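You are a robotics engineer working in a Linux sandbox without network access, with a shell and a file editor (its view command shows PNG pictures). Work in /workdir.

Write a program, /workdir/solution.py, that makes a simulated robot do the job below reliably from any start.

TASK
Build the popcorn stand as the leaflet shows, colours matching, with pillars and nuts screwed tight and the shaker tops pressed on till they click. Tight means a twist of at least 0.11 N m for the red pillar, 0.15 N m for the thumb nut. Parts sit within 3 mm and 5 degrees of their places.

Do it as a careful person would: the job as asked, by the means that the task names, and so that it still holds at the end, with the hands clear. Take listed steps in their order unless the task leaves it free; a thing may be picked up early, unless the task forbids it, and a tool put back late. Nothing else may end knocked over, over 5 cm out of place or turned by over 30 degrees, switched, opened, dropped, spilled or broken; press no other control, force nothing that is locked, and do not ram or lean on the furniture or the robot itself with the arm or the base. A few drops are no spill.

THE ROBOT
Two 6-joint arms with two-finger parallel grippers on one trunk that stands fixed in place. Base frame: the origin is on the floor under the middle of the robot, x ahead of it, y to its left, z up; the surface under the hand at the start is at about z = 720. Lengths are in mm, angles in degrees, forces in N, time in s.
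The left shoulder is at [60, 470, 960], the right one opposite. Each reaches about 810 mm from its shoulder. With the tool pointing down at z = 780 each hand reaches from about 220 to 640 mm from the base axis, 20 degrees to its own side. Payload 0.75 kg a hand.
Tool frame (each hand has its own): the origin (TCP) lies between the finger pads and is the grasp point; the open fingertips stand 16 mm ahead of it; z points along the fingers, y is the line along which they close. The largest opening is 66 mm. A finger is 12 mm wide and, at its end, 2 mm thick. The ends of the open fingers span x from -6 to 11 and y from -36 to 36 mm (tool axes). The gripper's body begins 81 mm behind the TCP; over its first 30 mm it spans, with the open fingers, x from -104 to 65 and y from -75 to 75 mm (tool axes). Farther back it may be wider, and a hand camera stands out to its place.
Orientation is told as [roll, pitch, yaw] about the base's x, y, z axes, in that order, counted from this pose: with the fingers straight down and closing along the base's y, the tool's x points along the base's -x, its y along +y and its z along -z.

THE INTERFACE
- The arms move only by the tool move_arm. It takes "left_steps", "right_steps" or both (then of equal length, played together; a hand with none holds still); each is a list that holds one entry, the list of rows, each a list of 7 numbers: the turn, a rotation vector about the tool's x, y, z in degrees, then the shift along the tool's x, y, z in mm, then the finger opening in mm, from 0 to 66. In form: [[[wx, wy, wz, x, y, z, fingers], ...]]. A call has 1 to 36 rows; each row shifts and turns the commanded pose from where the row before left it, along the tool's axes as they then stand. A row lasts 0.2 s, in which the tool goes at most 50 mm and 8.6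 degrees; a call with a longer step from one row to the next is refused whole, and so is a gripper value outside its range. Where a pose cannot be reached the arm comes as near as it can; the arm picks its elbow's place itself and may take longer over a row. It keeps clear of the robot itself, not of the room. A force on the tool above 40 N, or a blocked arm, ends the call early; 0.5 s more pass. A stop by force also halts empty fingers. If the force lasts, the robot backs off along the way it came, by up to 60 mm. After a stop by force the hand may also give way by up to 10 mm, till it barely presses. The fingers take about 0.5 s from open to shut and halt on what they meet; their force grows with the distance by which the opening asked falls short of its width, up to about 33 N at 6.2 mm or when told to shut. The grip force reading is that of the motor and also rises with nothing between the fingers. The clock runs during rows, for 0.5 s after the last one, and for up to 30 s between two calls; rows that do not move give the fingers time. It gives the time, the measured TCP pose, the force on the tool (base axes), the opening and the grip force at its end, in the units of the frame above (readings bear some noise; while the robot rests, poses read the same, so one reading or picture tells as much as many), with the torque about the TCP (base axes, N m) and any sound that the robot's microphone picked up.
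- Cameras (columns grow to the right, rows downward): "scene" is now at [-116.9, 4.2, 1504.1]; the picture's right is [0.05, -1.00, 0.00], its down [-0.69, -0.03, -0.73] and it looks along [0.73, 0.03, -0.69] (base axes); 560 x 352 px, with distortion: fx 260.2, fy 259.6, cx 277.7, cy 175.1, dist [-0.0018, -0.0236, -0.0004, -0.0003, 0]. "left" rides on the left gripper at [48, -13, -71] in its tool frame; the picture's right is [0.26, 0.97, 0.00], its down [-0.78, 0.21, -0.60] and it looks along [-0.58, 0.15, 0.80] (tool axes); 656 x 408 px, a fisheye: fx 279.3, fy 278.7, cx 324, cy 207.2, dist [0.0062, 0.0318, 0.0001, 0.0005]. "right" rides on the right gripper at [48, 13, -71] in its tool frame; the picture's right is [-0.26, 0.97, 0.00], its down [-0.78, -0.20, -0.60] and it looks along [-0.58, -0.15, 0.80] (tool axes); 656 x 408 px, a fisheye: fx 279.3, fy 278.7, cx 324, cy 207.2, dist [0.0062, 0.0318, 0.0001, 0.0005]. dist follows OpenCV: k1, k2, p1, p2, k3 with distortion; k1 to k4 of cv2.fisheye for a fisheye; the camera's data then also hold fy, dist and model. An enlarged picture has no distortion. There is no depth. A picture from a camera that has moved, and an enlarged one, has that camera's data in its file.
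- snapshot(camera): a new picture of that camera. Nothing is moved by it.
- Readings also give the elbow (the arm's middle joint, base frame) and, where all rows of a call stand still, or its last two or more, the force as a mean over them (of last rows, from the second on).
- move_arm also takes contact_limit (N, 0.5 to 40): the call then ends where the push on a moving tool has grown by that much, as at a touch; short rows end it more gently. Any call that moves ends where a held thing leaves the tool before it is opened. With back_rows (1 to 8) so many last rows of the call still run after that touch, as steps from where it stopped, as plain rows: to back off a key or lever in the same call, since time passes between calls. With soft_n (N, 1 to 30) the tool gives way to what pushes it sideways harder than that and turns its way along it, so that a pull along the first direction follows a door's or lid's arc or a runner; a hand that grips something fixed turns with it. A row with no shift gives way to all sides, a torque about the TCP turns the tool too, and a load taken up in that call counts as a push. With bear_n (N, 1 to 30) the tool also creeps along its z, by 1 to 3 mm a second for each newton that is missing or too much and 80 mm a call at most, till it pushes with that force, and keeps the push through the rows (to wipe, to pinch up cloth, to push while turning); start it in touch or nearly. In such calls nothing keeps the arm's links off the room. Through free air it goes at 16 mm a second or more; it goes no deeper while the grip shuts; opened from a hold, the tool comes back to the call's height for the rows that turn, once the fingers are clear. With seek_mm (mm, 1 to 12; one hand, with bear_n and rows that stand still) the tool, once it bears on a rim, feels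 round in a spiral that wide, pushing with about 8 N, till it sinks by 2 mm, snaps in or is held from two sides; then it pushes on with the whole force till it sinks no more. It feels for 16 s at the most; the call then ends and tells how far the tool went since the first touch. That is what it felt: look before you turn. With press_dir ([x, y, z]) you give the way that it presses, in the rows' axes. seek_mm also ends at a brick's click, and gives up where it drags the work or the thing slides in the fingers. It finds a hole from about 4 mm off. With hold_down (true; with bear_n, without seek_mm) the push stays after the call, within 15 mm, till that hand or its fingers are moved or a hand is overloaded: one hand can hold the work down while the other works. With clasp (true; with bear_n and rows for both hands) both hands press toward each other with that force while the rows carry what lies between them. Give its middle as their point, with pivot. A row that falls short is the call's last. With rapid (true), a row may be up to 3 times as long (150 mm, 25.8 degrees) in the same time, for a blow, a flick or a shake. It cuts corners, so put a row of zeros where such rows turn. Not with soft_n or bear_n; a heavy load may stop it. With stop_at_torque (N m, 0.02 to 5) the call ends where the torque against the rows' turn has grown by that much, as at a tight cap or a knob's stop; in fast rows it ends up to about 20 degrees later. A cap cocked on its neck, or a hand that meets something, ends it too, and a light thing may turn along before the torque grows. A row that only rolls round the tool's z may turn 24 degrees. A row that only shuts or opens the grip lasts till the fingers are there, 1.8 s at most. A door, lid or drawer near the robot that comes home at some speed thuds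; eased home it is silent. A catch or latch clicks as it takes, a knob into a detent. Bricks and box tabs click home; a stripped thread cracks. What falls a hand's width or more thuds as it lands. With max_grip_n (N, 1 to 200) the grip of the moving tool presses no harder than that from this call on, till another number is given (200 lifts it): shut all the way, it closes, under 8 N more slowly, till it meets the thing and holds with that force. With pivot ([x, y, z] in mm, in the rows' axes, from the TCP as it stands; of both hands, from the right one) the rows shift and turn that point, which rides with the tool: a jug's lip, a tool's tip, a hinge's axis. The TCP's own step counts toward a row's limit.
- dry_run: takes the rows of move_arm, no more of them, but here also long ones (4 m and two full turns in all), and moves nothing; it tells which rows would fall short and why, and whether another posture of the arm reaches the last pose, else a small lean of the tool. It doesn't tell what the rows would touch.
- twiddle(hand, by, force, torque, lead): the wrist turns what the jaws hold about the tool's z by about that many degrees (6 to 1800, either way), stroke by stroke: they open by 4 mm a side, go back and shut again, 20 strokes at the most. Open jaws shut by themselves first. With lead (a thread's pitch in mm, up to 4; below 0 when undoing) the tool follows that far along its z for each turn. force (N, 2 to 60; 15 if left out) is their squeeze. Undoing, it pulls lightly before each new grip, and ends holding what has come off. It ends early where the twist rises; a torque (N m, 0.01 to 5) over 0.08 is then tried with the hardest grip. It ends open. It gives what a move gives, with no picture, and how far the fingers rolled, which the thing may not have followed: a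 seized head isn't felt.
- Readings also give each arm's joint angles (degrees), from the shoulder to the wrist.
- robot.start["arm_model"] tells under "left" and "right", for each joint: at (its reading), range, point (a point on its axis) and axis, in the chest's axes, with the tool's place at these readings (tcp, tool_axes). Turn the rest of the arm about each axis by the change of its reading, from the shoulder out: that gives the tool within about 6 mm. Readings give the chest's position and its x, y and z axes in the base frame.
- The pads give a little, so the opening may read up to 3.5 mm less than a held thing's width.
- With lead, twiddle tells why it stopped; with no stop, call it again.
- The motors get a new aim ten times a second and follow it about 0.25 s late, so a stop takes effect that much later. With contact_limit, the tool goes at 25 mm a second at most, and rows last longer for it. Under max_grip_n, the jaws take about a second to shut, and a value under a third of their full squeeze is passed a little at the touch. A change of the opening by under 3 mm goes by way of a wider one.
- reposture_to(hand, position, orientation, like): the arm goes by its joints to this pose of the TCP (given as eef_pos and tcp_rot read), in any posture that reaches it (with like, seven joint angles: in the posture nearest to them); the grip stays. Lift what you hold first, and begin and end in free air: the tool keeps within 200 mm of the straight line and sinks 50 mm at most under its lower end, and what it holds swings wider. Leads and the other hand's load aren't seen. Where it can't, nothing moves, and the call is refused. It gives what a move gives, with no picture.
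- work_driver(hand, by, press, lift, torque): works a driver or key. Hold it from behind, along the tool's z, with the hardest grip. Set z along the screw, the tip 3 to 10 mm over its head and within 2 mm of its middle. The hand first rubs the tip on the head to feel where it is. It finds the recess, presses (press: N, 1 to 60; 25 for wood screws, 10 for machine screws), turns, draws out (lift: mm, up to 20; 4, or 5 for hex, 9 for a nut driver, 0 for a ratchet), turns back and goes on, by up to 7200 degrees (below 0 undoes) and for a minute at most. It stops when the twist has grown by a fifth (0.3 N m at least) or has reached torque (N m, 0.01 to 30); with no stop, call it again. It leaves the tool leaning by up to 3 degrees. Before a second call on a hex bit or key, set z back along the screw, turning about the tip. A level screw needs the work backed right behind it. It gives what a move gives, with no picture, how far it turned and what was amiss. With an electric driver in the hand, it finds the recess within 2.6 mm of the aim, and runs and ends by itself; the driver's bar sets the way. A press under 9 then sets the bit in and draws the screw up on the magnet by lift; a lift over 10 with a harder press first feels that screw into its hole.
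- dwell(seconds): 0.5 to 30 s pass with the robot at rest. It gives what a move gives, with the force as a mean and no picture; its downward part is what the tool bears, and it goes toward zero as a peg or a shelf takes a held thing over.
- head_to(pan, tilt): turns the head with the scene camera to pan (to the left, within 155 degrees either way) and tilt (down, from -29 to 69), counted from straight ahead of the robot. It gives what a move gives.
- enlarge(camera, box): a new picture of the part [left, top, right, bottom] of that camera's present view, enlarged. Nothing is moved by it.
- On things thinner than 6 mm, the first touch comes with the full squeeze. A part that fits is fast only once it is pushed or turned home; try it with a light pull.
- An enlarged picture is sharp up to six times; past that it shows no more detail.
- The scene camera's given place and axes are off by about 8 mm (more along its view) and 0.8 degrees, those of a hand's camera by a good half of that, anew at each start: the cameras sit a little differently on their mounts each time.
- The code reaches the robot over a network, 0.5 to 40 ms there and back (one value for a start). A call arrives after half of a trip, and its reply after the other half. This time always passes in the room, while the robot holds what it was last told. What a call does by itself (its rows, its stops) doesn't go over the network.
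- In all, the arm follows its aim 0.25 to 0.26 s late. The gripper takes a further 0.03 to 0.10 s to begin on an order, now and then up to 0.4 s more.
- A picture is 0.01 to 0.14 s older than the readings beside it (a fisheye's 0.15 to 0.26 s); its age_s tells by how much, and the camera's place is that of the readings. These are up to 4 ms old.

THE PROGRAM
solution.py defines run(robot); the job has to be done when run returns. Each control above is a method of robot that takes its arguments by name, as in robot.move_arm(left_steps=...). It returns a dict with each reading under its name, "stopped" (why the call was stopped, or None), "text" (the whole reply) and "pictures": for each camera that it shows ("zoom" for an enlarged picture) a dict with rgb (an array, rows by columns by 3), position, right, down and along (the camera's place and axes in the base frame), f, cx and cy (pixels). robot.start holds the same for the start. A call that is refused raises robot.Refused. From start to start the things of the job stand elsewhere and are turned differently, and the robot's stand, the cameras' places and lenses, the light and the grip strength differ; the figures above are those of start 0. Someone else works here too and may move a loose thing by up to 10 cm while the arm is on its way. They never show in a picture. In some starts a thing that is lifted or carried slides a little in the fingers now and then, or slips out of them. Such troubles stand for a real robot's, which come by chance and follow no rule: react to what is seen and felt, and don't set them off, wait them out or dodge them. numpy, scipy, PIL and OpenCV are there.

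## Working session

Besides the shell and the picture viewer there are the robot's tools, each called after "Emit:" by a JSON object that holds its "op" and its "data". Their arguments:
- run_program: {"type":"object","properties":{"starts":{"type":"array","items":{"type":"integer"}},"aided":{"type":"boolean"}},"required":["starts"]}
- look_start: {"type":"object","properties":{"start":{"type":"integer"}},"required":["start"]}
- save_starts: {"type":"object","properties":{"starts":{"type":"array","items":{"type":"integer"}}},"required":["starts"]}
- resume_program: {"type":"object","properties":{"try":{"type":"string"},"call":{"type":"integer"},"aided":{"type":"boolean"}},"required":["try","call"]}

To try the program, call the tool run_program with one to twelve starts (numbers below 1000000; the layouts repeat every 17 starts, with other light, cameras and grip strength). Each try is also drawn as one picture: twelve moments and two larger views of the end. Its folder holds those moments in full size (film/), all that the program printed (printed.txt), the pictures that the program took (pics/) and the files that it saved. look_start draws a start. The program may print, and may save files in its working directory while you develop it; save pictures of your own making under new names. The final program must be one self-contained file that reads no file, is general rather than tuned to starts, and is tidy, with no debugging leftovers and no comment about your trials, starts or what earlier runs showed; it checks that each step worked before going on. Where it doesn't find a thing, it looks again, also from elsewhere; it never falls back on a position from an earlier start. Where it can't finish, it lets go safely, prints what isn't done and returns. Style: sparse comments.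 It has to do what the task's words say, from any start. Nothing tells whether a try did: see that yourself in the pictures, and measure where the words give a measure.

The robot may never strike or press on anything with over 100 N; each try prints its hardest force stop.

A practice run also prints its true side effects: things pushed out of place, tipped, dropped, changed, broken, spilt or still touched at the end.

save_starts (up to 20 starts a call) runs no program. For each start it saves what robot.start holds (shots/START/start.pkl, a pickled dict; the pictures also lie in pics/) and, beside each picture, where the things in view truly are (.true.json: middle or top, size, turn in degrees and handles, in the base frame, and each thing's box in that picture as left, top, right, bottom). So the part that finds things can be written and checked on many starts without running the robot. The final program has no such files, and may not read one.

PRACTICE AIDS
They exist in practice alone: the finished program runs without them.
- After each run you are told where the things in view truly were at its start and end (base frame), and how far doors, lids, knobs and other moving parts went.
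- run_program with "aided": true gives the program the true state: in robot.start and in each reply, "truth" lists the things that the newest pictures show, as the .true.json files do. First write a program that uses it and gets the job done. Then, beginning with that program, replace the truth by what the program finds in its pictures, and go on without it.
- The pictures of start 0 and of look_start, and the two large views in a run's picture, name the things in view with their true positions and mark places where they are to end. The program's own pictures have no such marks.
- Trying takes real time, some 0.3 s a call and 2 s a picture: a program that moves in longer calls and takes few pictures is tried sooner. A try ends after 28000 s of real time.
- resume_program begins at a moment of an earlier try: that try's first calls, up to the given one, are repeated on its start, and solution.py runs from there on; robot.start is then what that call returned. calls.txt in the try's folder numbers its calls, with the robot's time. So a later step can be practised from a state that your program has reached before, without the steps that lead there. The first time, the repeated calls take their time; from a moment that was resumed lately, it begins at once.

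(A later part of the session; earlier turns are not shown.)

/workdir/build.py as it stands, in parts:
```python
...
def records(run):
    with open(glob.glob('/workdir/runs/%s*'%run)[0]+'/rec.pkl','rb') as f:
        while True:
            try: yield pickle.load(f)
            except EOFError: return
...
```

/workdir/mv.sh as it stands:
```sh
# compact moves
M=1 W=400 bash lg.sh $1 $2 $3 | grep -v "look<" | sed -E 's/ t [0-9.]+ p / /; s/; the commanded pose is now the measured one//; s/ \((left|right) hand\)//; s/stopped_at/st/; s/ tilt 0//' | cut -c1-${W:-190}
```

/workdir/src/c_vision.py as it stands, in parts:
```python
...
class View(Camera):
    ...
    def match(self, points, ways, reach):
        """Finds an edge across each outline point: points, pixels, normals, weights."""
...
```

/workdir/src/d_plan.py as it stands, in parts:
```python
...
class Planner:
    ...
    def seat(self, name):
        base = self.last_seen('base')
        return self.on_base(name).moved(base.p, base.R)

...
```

```bash
cd /workdir && cat mock.py; cat tseat.py; cat tplate.py
```

```text
"ideal robot + perfect vision: planner feasibility on the layouts"
from tfind import *
import lib
V='-v' in sys.argv
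EV=[]
def log(*a):
    if V: print(*a)
    if a[0].strip() in('shift','drag'): EV.append(' '.join(map(str,a)).strip().replace('array','').replace('np.float64',''))
lib.log=log
for k in 'log_step log_view log_spot log_fit log_calibration'.split(): setattr(lib,k,lambda *a:None)
def sb(B,e):
    import traceback
    fr=[f for f,_ in traceback.walk_tb(e.__traceback__)]; x=''
    if 'free way' in str(e):
        l=fr[-1].f_locals; i=(l['gap']-l['wanted']).argmin(); A=l['arm']; p,R=A.forward(l['path'][i:i+1])
        x=(i,len(l['up']),len(l['over']),len(l['path']),p[0].round(),l['gap'][i].round(),l['wanted'][i].round(),min(l['solids'],key=lambda t:gaps(A,p,R,max(A.opening,A.width),[t],A.held)).name)
    EV.append('SETBACK %s %s %s'%(e,'>'.join(f.f_code.co_name for f in fr[1:]),' '.join(map(str,x))))
lib.log_setback=sb
START=pickle.load(open('runs/025_start46/d.pkl','rb'))['start']
class Rob:
    start=START
    class Refused(Exception): pass
def send(A,aims,**o):
    for aim in aims:
        A.aim=np.array(aim); A.raw=A.aim.copy(); A.update(); B.rows+=1
        if not A.reaches(A.q,-1.01): EV.append('UNREACH %s %s %s'%(sys._getframe(3).f_code.co_name,A.held and A.held.name,A.q.round())); break
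    B.rows+=2.5; A.stopped=None
    A.width=A.opening or B.w; return True
Arm.send=send; Arm.anchor=lambda A:None; Arm.sag=staticmethod(lambda q:np.zeros(6)); lib.FRICTION=np.full(6,1e-6)
def lower(A,p,R,step=0,push=0): A.slide(p+(2 if push!=10 and step!=4 else 4)*Z,R); return 0
Arm.lower=lower
class M(Builder):
    rows=0
    def look(s,arm): return None
    def spot(s,views,name,*a):
        s.note(s.things.get(name) or s.parts[name]); return True
    def refit(s,views,thing,*a,**k): return thing,1
    def grip(s,way): s.w=way.grasp.width; Builder.grip(s,way)
    def screw(s,arm,name): s.push_home(arm,name)
    def get_bearings(s): pass
    def take_stock(s): pass
    def survey(s):
        for A in s.arms: s.park(A)
    def review(s): s.straighten(s.left)
Arm.clicked=lambda A:True; lib.may_be=lib.likeness=lambda *a:1; real_shown=shown
def layout(L):
    s=34+L; v=top_view(s); T=true_things(L); out=fixtures(v,s); out[0].name='base'
    for th in round_parts():
        c=sorted([x for x in T if TN[' '.join([th.colour,th.name.split()[-1]])] in x['name']],key=lambda x:-x['centre'][1])
        i=int(th.name.startswith('right'))
        if i>=len(c):
            sg=out[2].p; c.append(dict(centre=[sg[0]+62,sg[1]+10,730] if L!=8 else [700,-330,728],tilt=0)); print('   hidden',th.name)
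        t=c[i]; R=np.eye(3)
        if t['tilt']>60:
            R=max((lying(th.shape,y) for y in range(0,360,6)),key=lambda R:fit(th.at(vec(*t['centre'])-R@th.shape.middle,R),[v],(2,2,1,1,1,2),tries=0)[1])
        elif t['tilt']>8:
            R=max((rz(y)@ry(t['tilt']) for y in range(0,360,10)),key=lambda R:min(o.distance(th.at(vec(*t['centre'])-R@th.shape.middle,R).cloud).min() for o in out if o.name!='table'))
        out.append(th.at(vec(*t['centre'])-R@th.shape.middle,R))
    return out
for L in map(int,[a for a in sys.argv[1:] if a!='-v']):
    EV.clear(); lib.shown=real_shown; things=layout(L); lib.shown=lambda *a:0
    B=M(Rob()); B.note(*things); B.sure.add('base'); t=time.time()
    for A in B.arms: B.park(A)
    try: B.build()
    except Setback as e: EV.append('FAILED')
    print('L',L,'cpu',round(time.time()-t),'robot',round(B.rows*.2))
    for e in dict.fromkeys(EV): print('    ',e)
"""tseat.py RUN [n..]: replay on_seat/sight offline"""
from lib import *
import lib
R=Run(sys.argv[1]); ns=list(map(int,sys.argv[2:])); out=[]
lib.log=lambda *a: out.append(' '.join(map(str,a[2:])))
def lf(B,views,thing,spread,known,o,found,score):
    if sys._getframe(2).f_code.co_name=='sight':
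        t=[t for t in views[0].rec['truth'] if TN.get(thing.name,thing.name) in t['name']]
        out.append('%s %.2f %s'%(thing.name,score,(found.middle-t[0]['centre'])[:2].round(1) if t else ''))
lib.log_fit=lf; done=set()
for r in R.of('fit'):
    if r['n'] in done or not (r['n'] in ns if ns else r['who']=='on_seat'): continue
    done.add(r['n']); S=[s for s in R.of('state') if s['n']<r['n']][-1]; name=S['step'][-1]
    B=Builder.__new__(Builder); vars(B).update(S['B']); B.arms=[]; g=[x for x in R.of('fit') if x['n']==r['n'] and x['who']=='sight'][0]
    B.things=dict(B.things); B.note(*g['known'],g['thing']); B.begun=set(B.mounted); B.note_stand(B.things['base'])
    out.clear(); t=time.time(); B.on_seat(R.view(r['views'][-1]),name); print(r['n'],name,' | '.join(out),'%.1fs'%(time.time()-t))
from lib import *
out={}
for s in map(int,sys.argv[1:]):
    t=time.time();v=overhead(zooms(s));T={x['name']:x for x in true_things(s%17)}
    base,q=find_plate(v,Thing('base',BASE,TABLE*Z),range(0,360,4),(290,-220),(640,160)); r=[q]
    rack,q=find_plate(v,Thing('rack',RACK,(TABLE+25)*Z),range(-102,-77,4),(420,80),(700,420)); r+=[q]
    green,q=find_plate(v,Thing('g',BOARD,TABLE*Z),range(-99,-80,3),(450,-520),(660,-180)); r+=[q]
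    grey,q=find_plate(v,Thing('g',BOARD,TABLE*Z),range(-99,-80,3),rack.p[:2]-60,rack.p[:2]+60); r+=[q]
    sign,q=find_plate(v,Thing('s',SIGN,(TABLE+9)*Z,rx(90)),range(-102,-77,4),grey.p[:2]+[40,-60],grey.p[:2]+[160,60]); r+=[q]
    leaf,q=find_plate(v,Thing('l',LEAFLET,TABLE*Z,rx(64)),range(-93,-86,3),(690,-200),(860,120)); r+=[q]
    b=T['popcorn stand base']
    print(s,round(time.time()-t),np.array(r),(base.p-b['centre']+16*Z).round(),wrap(heading(base.R[:,0])-b['yaw']).round(1),(rack.middle-T['tub rack']['centre']).round(),(sign.middle-T['popcorn sign']['centre']).round(),grey.p.round(),green.p.round(),leaf.p.round(),leaf.tilt.round(),flush=True)
    pickle.dump([(x.p,x.R) for x in(base,rack,green,grey,sign,leaf)],open('/tmp/plates%d.pkl'%s,'wb'))
```

```bash
cd /workdir && python sm.py 041 | cut -c1-1800
```

```text
== runs/041_start1023
get_bearings 0@0 | take_stock 81@124 ?93:right nut 0.22 e483 | place_base 93@139 shift(yellow top) shift(blue top) ?159:right nut 0.20 e549 drag | left pillar 180@277 shift(left pillar) | right pillar 360@471 shift(right pillar) | rack 539@667 peck2 | left nut 606@732 | right nut 863@951 ?879:right nut 0.24 e182 ?879:right nut 0.24 e182 shift(right nut)! ?891:sign 0.97 e79 shift(sign) **894 the sign is no longer where it was | right nut 894@1015 shift(right nut) **907 the right nut is no longer where it was | right nut 907@1043 shift(right nut) **934 the right nut is no longer where it was | right nut 934@1082 shift(right nut) **961 the right nut is no longer where it was | right nut 961@1122 shift(right nut)! **978 the right nut cannot be reached | right nut 978@1153 shift(right nut)! **989 the right nut cannot be reached | right nut 989@1174 shift(right nut)! **999 the right nut cannot be reached | right nut 999@1194 shift(right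 nut)! **1010 the right nut cannot be reached | right nut 1010@1215 shift(right nut)! **1022 the right nut cannot be reached | right nut 1022@1235 shift(right nut)! **1032 the right nut cannot be reached | retire 1032@1255 | END 1033 1260.5 2038 MB 314 cpu 156
== runs/041_start1024
get_bearings 0@0 | take_stock 83@128 ?95:right nut 0.29 e545 | place_base 95@143 shift(blue top) shift(red shaker) shift(left nut) ?201:right nut 0.32 e913 drag ?236:right nut 0.33 e914 drag | left pillar 256@393 peck2 | right pillar 409@549 shift(right pillar)! shift(sign) shift(right pillar) | rack 615@786 | left nut 666@838 | right nut 898@1048 shift(right nut) | sign 1173@1325 drag | blue tub 1273@1436 shift(blue tub) shift(blue tub) | yellow tub 1388@1579 | red tub 1439@1633 | blue shaker 1488@1682 shift(blue shaker) | yellow shaker 1562@1759 | red shaker 1606@1807 | blue top 1645@1846 | yellow top 1690@1890 shift(yellow top) | red top 1763@1967 | review 1805@2007 doubtful {'red shaker'} | red shaker 1814@2025 | retire 1817@2030 | END 1818 2037.1 3537 MB 314 cpu 209
== runs/041_start1026
get_bearings 0@0 | take_stock 79@131 ?91:right nut 0.35 e801 | place_base 91@146 shift(blue shaker) ?130:right nut 0.35 e817 drag ?165:right nut 0.41 e499 drag | left pillar 187@335 | right pillar 326@482 shift(right pillar) | rack 511@683 | left nut 561@734 stop779 | right nut 784@945 ?801:right nut 0.39 e119 ?801:right nut 0.39 e119 shift(right nut)! shift(sign) shift(right nut) | sign 1083@1283 seat 0.91 (2 -0 7) a2.4 | blue tub 1157@1362 shift(blue tub) | yellow tub 1231@1448 | red tub 1274@1494 | blue shaker 1328@1553 | yellow shaker 1370@1597 | red shaker 1406@1639 shift(red shaker) | blue top 1476@1717 shift(blue top) | yellow top 1549@1794 shift(yellow top) | red top 1623@1882 | review 1666@1923 doubtful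 {'blue tub'} | blue tub 1675@1939 | retire 1678@1944 | END 1679 1949.7 3400 MB 314 cpu 238
== runs/041_start1027
get_bearings 0@0 | take_stock 76@121 | place_base 88@137 shift(yellow top) **99 the yellow top is no longer where it was | place_base 99@162 shift(right nut) shift(yellow top) drag drag | left pillar 247@325 | right pillar 403@488 shift(right pillar) | rack 581@694 seat 0.9 (0 -1 -0) a5.3 | left nut 632@746 | right nut 875@968 | sign 1119@1211 | blue tub 1184@1285 ?1188:blue tub 0.25 e1 shift(blue tub) peck2 | yellow tub 1281@1395 | red tub 1324@1441 | blue shaker 1368@1485 shift(blue shaker) shift(blue shaker) | yellow shaker 1470@1610 | red shaker 1508@1657 | blue top 1554@1703 | yellow top 1597@1747 | red top 1647@1795 | review 1686@1835 doubtful {'yellow shaker'} | yellow shaker 1697@1856 seat 0.74 (-1 0 1) a9.1 | retire 1704@1864 | END 1705 1870.6 3152 MB 316 cpu 150
== runs/041_start1028
get_bearings 0@0 | take_stock 77@126 ?89:blue top 0.14 e4 | place_base 89@142 shift(red top) ?115:blue tub 0.32 e22 ?127:blue top 0.14 e-1 shift(red shaker) shift(right nut) ?207:blue top 0.14 e5 drag ?241:blue top 0.15 e5 drag | left pillar 264@354 | right pillar 409@510 ?417:right pillar 0.49 e3 shift(right pillar) | rack 588@718 | left nut 637@771 | right nut 853@972 | sign 1068@1189 ?1076:sign 0.72 e14 peck16 **1264 the sign does not go into its place | sign 1276@1361 peck16 | blue tub 1501@1551 | yellow tub 1538@1595 | red tub 1589@1647 seat 0.38 (0 -0 0) a2.1 | blue shaker 1635@1700 ?1638:blue shaker 0.19 e4 ?1647:blue shaker 0.34 e3 ?1662:blue shaker 0.35 e2 ?1666:blue shaker 0.01 e410 shift(blue shaker) | yellow shaker 1744@1820 | red shaker 1783@1861 | blue top 1828@1904 shift(blue top) seat 0.78 (0 -0 1) a3.5 | yellow top 1898@1981 shift(yellow top) | red top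 1979@2058 | review 2025@2101 doubtful set() | retire 2036@2122 | END 2037 2128.2 3531 MB 314 cpu 187
== runs/041_start1030
get_bearings 0@0 | take_stock 79@126 | place_base 91@141 shift(red top) shift(right nut) drag drag | left pillar 230@311 | right pillar 367@455 shift(right pillar) | rack 558@667 | left nut 605@717 | right nut 852@935 | sign 1068@1157 | blue tub 1131@1230 | yellow tub 1185@1285 | red tub 1229@1331 shift(red tub) | blue shaker 1305@1417 shift(blue shaker) | yellow shaker 1382@1501 | red shaker 1426@1547 shift(red shaker) peck4 | blue top 1525@1645 | yellow top 1575@1694 seat 0.84 (1 -1 1) a3.3 | red top 1616@1737 | review 1663@1784 doubtful set() | retire 1669@1797 | END 1670 1806.1 3153 MB 313 cpu 131
== runs/041_start1031
get_bearings 0@0 | take_stock 75@114 ?87:blue tub 0.49 e3 | place_base 87@128 shift(blue top) shift(red shaker) drag drag drag | left pillar 254@343 | right pillar 414@502 shift(right pillar) | rack 595@717 seat 0.81 (1 -1 -1) a3.4 | left nut 644@769 | right nut 852@972 shift(right nut) **1063 the right nut is not between the fingers | right nut 1066@1223 drag | sign 1469@1498 seat 0.69 (-0 -0 0) a5.5 **1533 the sign is not home and fast | sign 1533@1570 | blue tub 1543@1589 ?1547:blue tub 0.41 e2 seat 0.89 (-1 0 3) a0.3 | yellow tub 1603@1657 shift(yellow tub)! shift(red tub) shift(yellow tub) **1642 a place is out of reach | yellow tub 1642@1715 shift(yellow tub) | red tub 1726@1814 | blue shaker 1771@1866 | yellow shaker 1811@1904 | red shaker 1848@1945 | blue top 1887@1984 seat 0.85 (-1 -0 -0) a3.1 | yellow top 1928@2024 | red top 1974@2072 seat 0.81 (1 -1 1) a3.2 | review 2021@2118 doubtful {'blue tub'} | blue tub 2031@2138 seat 0.4 (-0 0 1) a1.6 seat 0.41 (-1 -0 1) a0.5 **2037 the blue tub is not in its place | blue tub 2037@2147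 ?2049:blue tub 0.29 e2 ?2064:blue tub 0.24 e2 ?2069:blue tub 0.06 e361 ?2072:blue tub 0.00 e1 **2124 the blue tub is nowhere to be seen | blue tub 2124@2267 **2144 a place is out of reach | blue tub 2144@2319 ?2153:blue tub 0.20 e3 **2167 a place is out of reach | blue tub 2167@2354 ?2176:blue tub 0.23 e2 ?2182:blue tub 0.31 e4 ?2197:blue tub 0.18 e2 ?2201:blue tub 0.02 e353 **2257 the blue tub is nowhere to be seen | blue tub 2257@2458 ?2270:blue tub 0.17 e6 ?2285:blue tub 0.15 e2 ?2290:blue tub 0.05 e367 ?2293:blue tub 0.00 e1 **2345 the blue tub is nowhere to be seen | blue tub 2345@2582 **2366 a place is out of reach | blue tub 2366@2636 ?2375:blue tub 0.46 e3 **2379 a place is out of reach | blue tub 2379@2657 ?2389:blue tub 0.17 e3 
== runs/041_start1035
get_bearings 0@0 | take_stock 79@126 | place_base 91@140 shift(red top) shift(left nut) shift(right nut) drag | left pillar 212@304 peck2 | right pillar 361@456 shift(right pillar) | rack 530@650 | left nut 582@704 stop798 | right nut 803@917 | sign 1050@1154 | blue tub 1111@1226 shift(blue tub) | yellow tub 1200@1325 ?1203:yellow tub 0.33 e6 ?1209:yellow tub 0.13 e7 seat 0.63 (1 0 0) a3.6 | red tub 1269@1394 shift(red tub) | blue shaker 1343@1483 shift(blue shaker) | yellow shaker 1417@1567 | red shaker 1465@1621 **1472 a place is out of reach | red shaker 1472@1632 | blue top 1520@1696 seat 0.76 (0 0 0) a5.1 seat 0.84 (0 -1 2) a12.9 seat 0.88 (-0 -1 3) a7.4 **1562 the blue top is not in its place | blue top 1562@1743 **1593 the blue top has swung round in the fingers | blue top 1604@1820 shift(blue top) ?1649:blue top 0.32 e55 ?1655:blue top 0.40 e54 ?1667:blue top 0.62 e46 ?1667:blue top 0.71 e46 **1711 the blue top is not home and fast | blue top 1714@2004 seat 0.75 (1 1 0) a3.9 seat 0.77 (1 -0 0) a5.8 **1745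 the blue top is not home and fast | blue top 1748@2050 seat 0.76 (0 1 0) a4.2 seat 0.89 (-0 -0 1) a13.2 **1784 the blue top is not home and fast | blue top 1784@2094 seat 0.73 (-0 -1 2) a15.0 seat 0.92 (-0 0 4) a10.6 **1796 the blue top is not in its place | blue top 1796@2119 **1826 the blue top is not in the hand as it should be | blue top 1837@2193 ?1856:blue top 0.37 e56 ?1862:blue top 0.47 e55 ?1865:blue top 0.34 e56 ?1877:blue top 0.75 e46 **1939 the blue top is not home and fast | blue top 1942@2359 seat 0.83 (1 -0 2) a12.3 seat 0.79 (0 -0 0) a5.9 **1984 the blue top is not home and fast | blue top 1987@2415 seat 0.79 (-0 -1 2) a15.3 seat 0.88 (-0 -1 1) a4.9 **2029 the blue top is not home and fast | retire 2029@2466 | END 2030 2471.6 4029 MB 314 cpu 417
```

```bash
cd /workdir && for d in runs/040_* runs/041_*; do grep "on seat" $d/log.txt | sed "s|^|${d:5} |"; done | tr -s ' ' | sed 's/\[ /[/g; s/ \]/]/g' > /tmp/seat.txt; wc -l /tmp/seat.txt; python - <<'E'
import re,numpy as np,collections
D=collections.defaultdict(list)
for l in open('/tmp/seat.txt'):
    m=re.match(r'(\S+) on seat ([a-z ]+) ([\d.]+) \[(.*)\] ([\d.]+)',l)
    if not m: print(l); continue
    if m.group(1) in('040_start1013','040_start1018'): continue
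    o=list(map(float,m.group(4).split()))
    D[m.group(2).split()[-1]].append([float(m.group(3)),np.hypot(*o[:2]),o[2],float(m.group(5))])
np.set_printoptions(precision=2,suppress=True,linewidth=200)
for k,v in D.items():
    v=np.array(v); print(k,len(v))
    for n,c in zip(('score','xy','z','lean'),v.T): print('  ',n,np.percentile(c,[0,5,10,25,50,75,90,95,100]))
E
```

```text
346 /tmp/seat.txt
rack 14
   score [0.7  0.7  0.73 0.82 0.86 0.89 0.9  0.9  0.91]
   xy [0.11 0.21 0.37 0.66 0.83 1.01 1.09 1.1  1.11]
   z [-1.12 -1.05 -1.   -0.95 -0.86 -0.5  -0.35 -0.21  0.  ]
   lean [0.2  0.2  0.23 0.4  1.05 3.08 4.51 4.84 5.3 ]
sign 38
   score [0.62 0.66 0.69 0.75 0.84 0.91 0.94 0.95 0.98]
   xy [0.11 0.4  0.52 0.71 1.26 3.8  5.62 6.08 7.42]
   z [-2.2  -1.7  -1.45 -0.79 -0.12  0.28  0.77  2.12  8.85]
   lean [0.1  0.1  0.17 0.5  1.2  2.48 5.77 7.42 9.8 ]
tub 97
   score [0.09 0.25 0.37 0.49 0.75 0.87 0.94 0.97 0.99]
   xy [0.1  0.26 0.33 0.54 0.74 1.13 1.7  1.99 2.73]
   z [-1.59 -1.   -0.79  0.12  0.98  1.61  2.08  2.44  3.43]
   lean [0.3 0.7 0.8 1.6 2.  2.7 3.2 3.4 3.6]
shaker 95
   score [0.29 0.46 0.58 0.7  0.76 0.82 0.86 0.87 0.99]
   xy [0.13 0.36 0.5  0.75 1.02 1.38 3.03 4.08 7.13]
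   z [-7.3  -1.31 -0.79  0.11  0.49  1.28  2.02  2.21 13.71]
   lean [ 0.1   0.3   0.34  0.5   1.2   2.8   9.1  14.03 19.6 ]
top 99
   score [0.   0.68 0.74 0.78 0.85 0.88 0.92 0.94 0.99]
   xy [0.   0.23 0.29 0.43 0.59 0.95 1.42 4.22 7.86]
   z [-4.67 -1.65 -1.21 -0.54  0.25  1.    1.59  1.87  3.96]
   lean [ 0.    0.49  0.78  1.3   2.1   3.    5.16 10.77 15.3 ]
nut 1
   score [0.68 0.68 0.68 0.68 0.68 0.68 0.68 0.68 0.68]
   xy [0.71 0.71 0.71 0.71 0.71 0.71 0.71 0.71 0.71]
   z [-0.35 -0.35 -0.35 -0.35 -0.35 -0.35 -0.35 -0.35 -0.35]
   lean [0.9 0.9 0.9 0.9 0.9 0.9 0.9 0.9 0.9]
```

```bash
cd /workdir && cp -r src src_bak_041 && export OMP_NUM_THREADS=1 OPENBLAS_NUM_THREADS=1; python - <<'E'
from lib import *
for d in sorted(glob.glob('runs/041*')):
    R=[r for r in records(d[5:]) if r['kind']=='probe']
    print(d)
    cur=None
    for r in R:
        if r['tag']=='first': continue
        if r['tag']=='grip':
            if cur: print('  ',*cur)
            cur=[r['name'][0]+r['name'].split()[1][0],'F%.0f'%r['F'],'w%.1f'%r['w']]; p0=r['p']; n=0
        else:
            n+=1
            if n<=22: cur.append('%d'%round(r['T']*100))
    print('  ',*cur)
E
W=150 bash mv.sh 041_start1031 1050 1066
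```

```text
runs/041_start1023
   lp F33 w23.5 29 41 36 39 31 32 33 47
   lp F33 w23.5 33 34 38 32 30 34 37 36
   rp F33 w23.4 21 16 24 34 33 28 23 35
   rp F33 w23.5 31 24 29 35 37 25 31 34
   ln F33 w22.9 14 15 16 17 20 20 21 25 25 31 27 30 28 28 36 33 36 38 41 38 36 36
   ln F33 w22.4 34 40 52 49 44 51 46 48 51 56 53 60 47 49 46 30 55 25 36 52 48 48
runs/041_start1024
   lp F31 w23.7 9 25 21 22 20 23 22 23
   lp F31 w23.7 33 23 28 29 36 25 27 28
   rp F31 w23.7 23 28 22 13 23 27 17 19
   rp F31 w23.7 24 32 26 18 28 31 29 15
   ln F30 w23.3 -2 13 18 22 19 22 25 16 23 26 29 27 32 30 34 38 37 36 40 41 43 47
   ln F31 w23.3 30 27 28 24 16 15 16 10 23 30 28 41 33 49 50 47 44 53 46 47 50 48
   rn F31 w23.3 7 7 12 17 17 23 18 27 24 27 18 21 21 36 24 42 26 28 45 38 39 29
   rn F31 w22.6 34 31 36 41 14 34 39 48 44 46 47 47 46 48 52 56 63
runs/041_start1026
   lp F33 w23.2 23 25 40 33 17 37 42 27
   lp F33 w23.6 28 38 32 33 22 28 33 43
   rp F33 w23.4 20 20 30 33 42 29 30 35
   rp F32 w23.6 23 33 33 37 41 31 29 32
   ln F33 w23.8 19 25 31 31 29 30 18 8 16 13 32 41 39 45 44 51 53 40 40 36 28 59
   ln F33 w23.8 3 14 10 27 38 40 38 33 23 45 59 25 35 28 55 11 44 29 6 15 4 7
   rn F33 w23.8 20 16 28 28 31 32 33 22 20 15 13 10 11 23 21 28 30 27 33 35 36 42
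   rn F33 w22.4 38 34 32 31 35 34 43 41 42 40 42 41 41 43 47 50 52 60
runs/041_start1027
   lp F34 w23.4 26 19 33 31 22 21 38 38
   lp F33 w23.4 26 31 43 38 22 31 30 35
   rp F33 w23.4 14 38 25 20 24 33 32 24
   rp F33 w23.4 29 36 29 21 28 34 31 23
   ln F33 w23.4 7 14 18 22 29 28 29 35 39 39 41 45 48 47 41 35 29 31 54 23 42 46
   ln F33 w22.8 8 21 47 27 29 29 30 38 28 36 41 41 39 50 45 47 42 45 45 37 46 44
   rn F33 w22.4 21 31 31 39 37 32 47 48 51 41 39 38 27 53 54 66
   rn F33 w22.8 33 47 40 22 40 16 42 54 24 28 26 23 34 50 54 50 40 40 36 51 58 60
runs/041_start1028
   lp F33 w23.5 24 25 29 18 28 38 22 21
   lp F32 w23.5 32 30 22 22 33 31 19 17
   rp F32 w23.5 8 27 29 34 26 31 26 28
   rp F33 w23.5 25 33 24 28 33 33 28 28
   ln F33 w23.8 -1 0 1 19 18 19 20 21 22 27 30 25 28 31 30 36 36 38 37 37 39 40
   ln F33 w23.0 30 35 31 35 39 41 32 39 44 43 46 42 41 60 57 35 54 68
   rn F33 w23.5 24 24 19 21 21 22 23 26 28 27 27 25 33 32 33 33 23 19 9 18 24 31
   rn F33 w22.1 23 33 33 30 36 33 30 34 38 41 39 52 58 55 50 63
runs/041_start1030
   lp F21 w23.8 12 17 17 21 24 13 27 11
   lp F21 w23.8 19 24 23 12 20 15 23 17
   rp F21 w23.8 13 15 19 24 14 13 17 18
   rp F21 w23.8 18 19 28 23 18 17 25 25
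   ln F21 w22.7 11 17 29 29 36 37 41 39 30 27 24 17 2 14 16 20 20 28 28 32 34 11
   ln F20 w22.7 8 31 36 29 27 29 26 29 29 22 14 32 31 6 22 31 28 28 10 47 46 43
   rn F21 w22.7 6 9 8 19 14 19 20 22 18 20 19 18 28 23 22 26 26 36 32 41 33 25
   rn F22 w23.5 17 15 22 33 15 34 33 25 20 31 39 15 11
runs/041_start1031
   lp F33 w23.4 18 25 30 20 37 33 20 26
   lp F32 w23.4 25 20 20 23 32 27 23 23
   rp F34 w23.4 15 30 27 33 29 24 23 28
   rp F33 w23.4 19 25 24 29 36 22 16 28
   ln F33 w22.4 12 22 25 24 27 26 27 21 29 30 41 35 42 30 43 43 41 41 42 44 53 53
   ln F33 w22.8 36 31 34 32 8 33 47 23 15 59 6 13
   rn F33 w23.1 9 5 20 26 22 28 33 28 34 26 38 26 26 36 25 27 28 26 24 16 6 23
   rn F33 w22.8 4 25 23 35 29 38 33 37 40 40 42 45 44 37 42 34 27 42 49 54 60 58
   rn F34 w23.8 13 6 9 2 27 46 45 45 37 34 29 31 45 13 49 40 60 37 38 26 45 57
runs/041_start1035
   lp F22 w23.7 20 16 19 14 12 6 15 27
   lp F22 w23.7 7 23 22 16 22 11 16 25
   rp F22 w23.7 16 18 16 9 14 23 19 15
   rp F22 w23.7 12 27 21 11 15 19 28 14
   ln F22 w23.4 3 14 11 24 30 30 28 21 16 27 33 9 13 12 28 39 32 34 39 41 42 43
   ln F22 w22.5 20 25 31 22 23 26 31 15 20 33 17 7 27 18 2 -5 12 1 16 -1
   rn F22 w24.0 16 5 7 5 2 9 14 25 16 20 34 26 41 37 29 35 18 28 16 19 14 22
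   rn F22 w23.1 -1 14 30 34 25 32 28 27 14 37 23 46 4 15 29 28 28 11 37 51 25 26
  1050 r roll<screw 1 [303.8 -155.8 810.2] z [0.3 0.2] q6 -60 F [4.1 4.8 4.1] T [-0.33 0.3 0.24] w 22.0 32.9 
  1052 r roll<screw 1 [304.2 -155.9 810.3] z [0.2 0.4] q6 -56 F [4.4 4.9 3.9] T [-0.3 0.28 0.16] w 21.7 33.2 
  1054 r roll<screw 1 [304 -156.1 810.4] z [-0 0.3] q6 -51 F [-0.4 0.1 1.1] T [0.22 -0.15 0.06] w 20.6 33.1 
  1056 r roll<screw 1 [304.3 -155.9 810.3] z [0.2 0.3] q6 -48 F [0.1 -0.6 2.4] T [0.19 -0.07 0.23] w 20.3 32.9 
  1058 r let_go<regrip 1 [304.2 -155.9 810.3] z [0.1 0.3] q6 -47 F [-0.2 0.5 -3.7] T [0 -0.06 0.2] w 20.3 32.9 
  1059 r fingers<let_go 2 [304.3 -155.8 810.5] z [0.1 0.4] q6 -47 F [1.5 1.5 -0.1] T [0.07 -0.16 0.06] w 34.3 0.0 
  1060 r roll<regrip 12 [301.1 -157 810.3] z [-0.4 -0.2] q6 -134 F [0.3 2.1 -1.7] T [-0.13 0.12 -0.08] w 34.6 1.0 
 fit 1063 <genexpr> right nut 0.19 d [-0.9 -0.5 1] r [-0 0 -0] ERR [-22.8 10.4 1.9]
 fit 1063 <genexpr> right nut 0.19 d [-3 -0.9 0.1] r [-0 0 0] ERR [-24.9 10.1 1]
SETBACK 1063 the right nut is not between the fingers
  1064 r let_go<recover 1 [301 -157.3 810.5] z [-0.4 -0.2] q6 -134 F [-0.2 0.9 0.2] T [0.08 -0.19 -0.01] w 34.6 0.4 
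  1065 r fingers<let_go 2 [300.7 -157.1 810.4] z [-0.5 -0.2] q6 -135 F [0.3 0.8 0.5] T [0.02 -0.09 0.05] w 46.5 0.1 
  1066 r withdraw<recover 6 [301.1 -157.7 864.9] z [-0.4 -0.2] q6 -135 F [0.5 0.8 -4.8] T [0.22 -0.11 0] w 46.5 0.1 
STEP 1066 t 1223.5 real 2100 mount right nut
```

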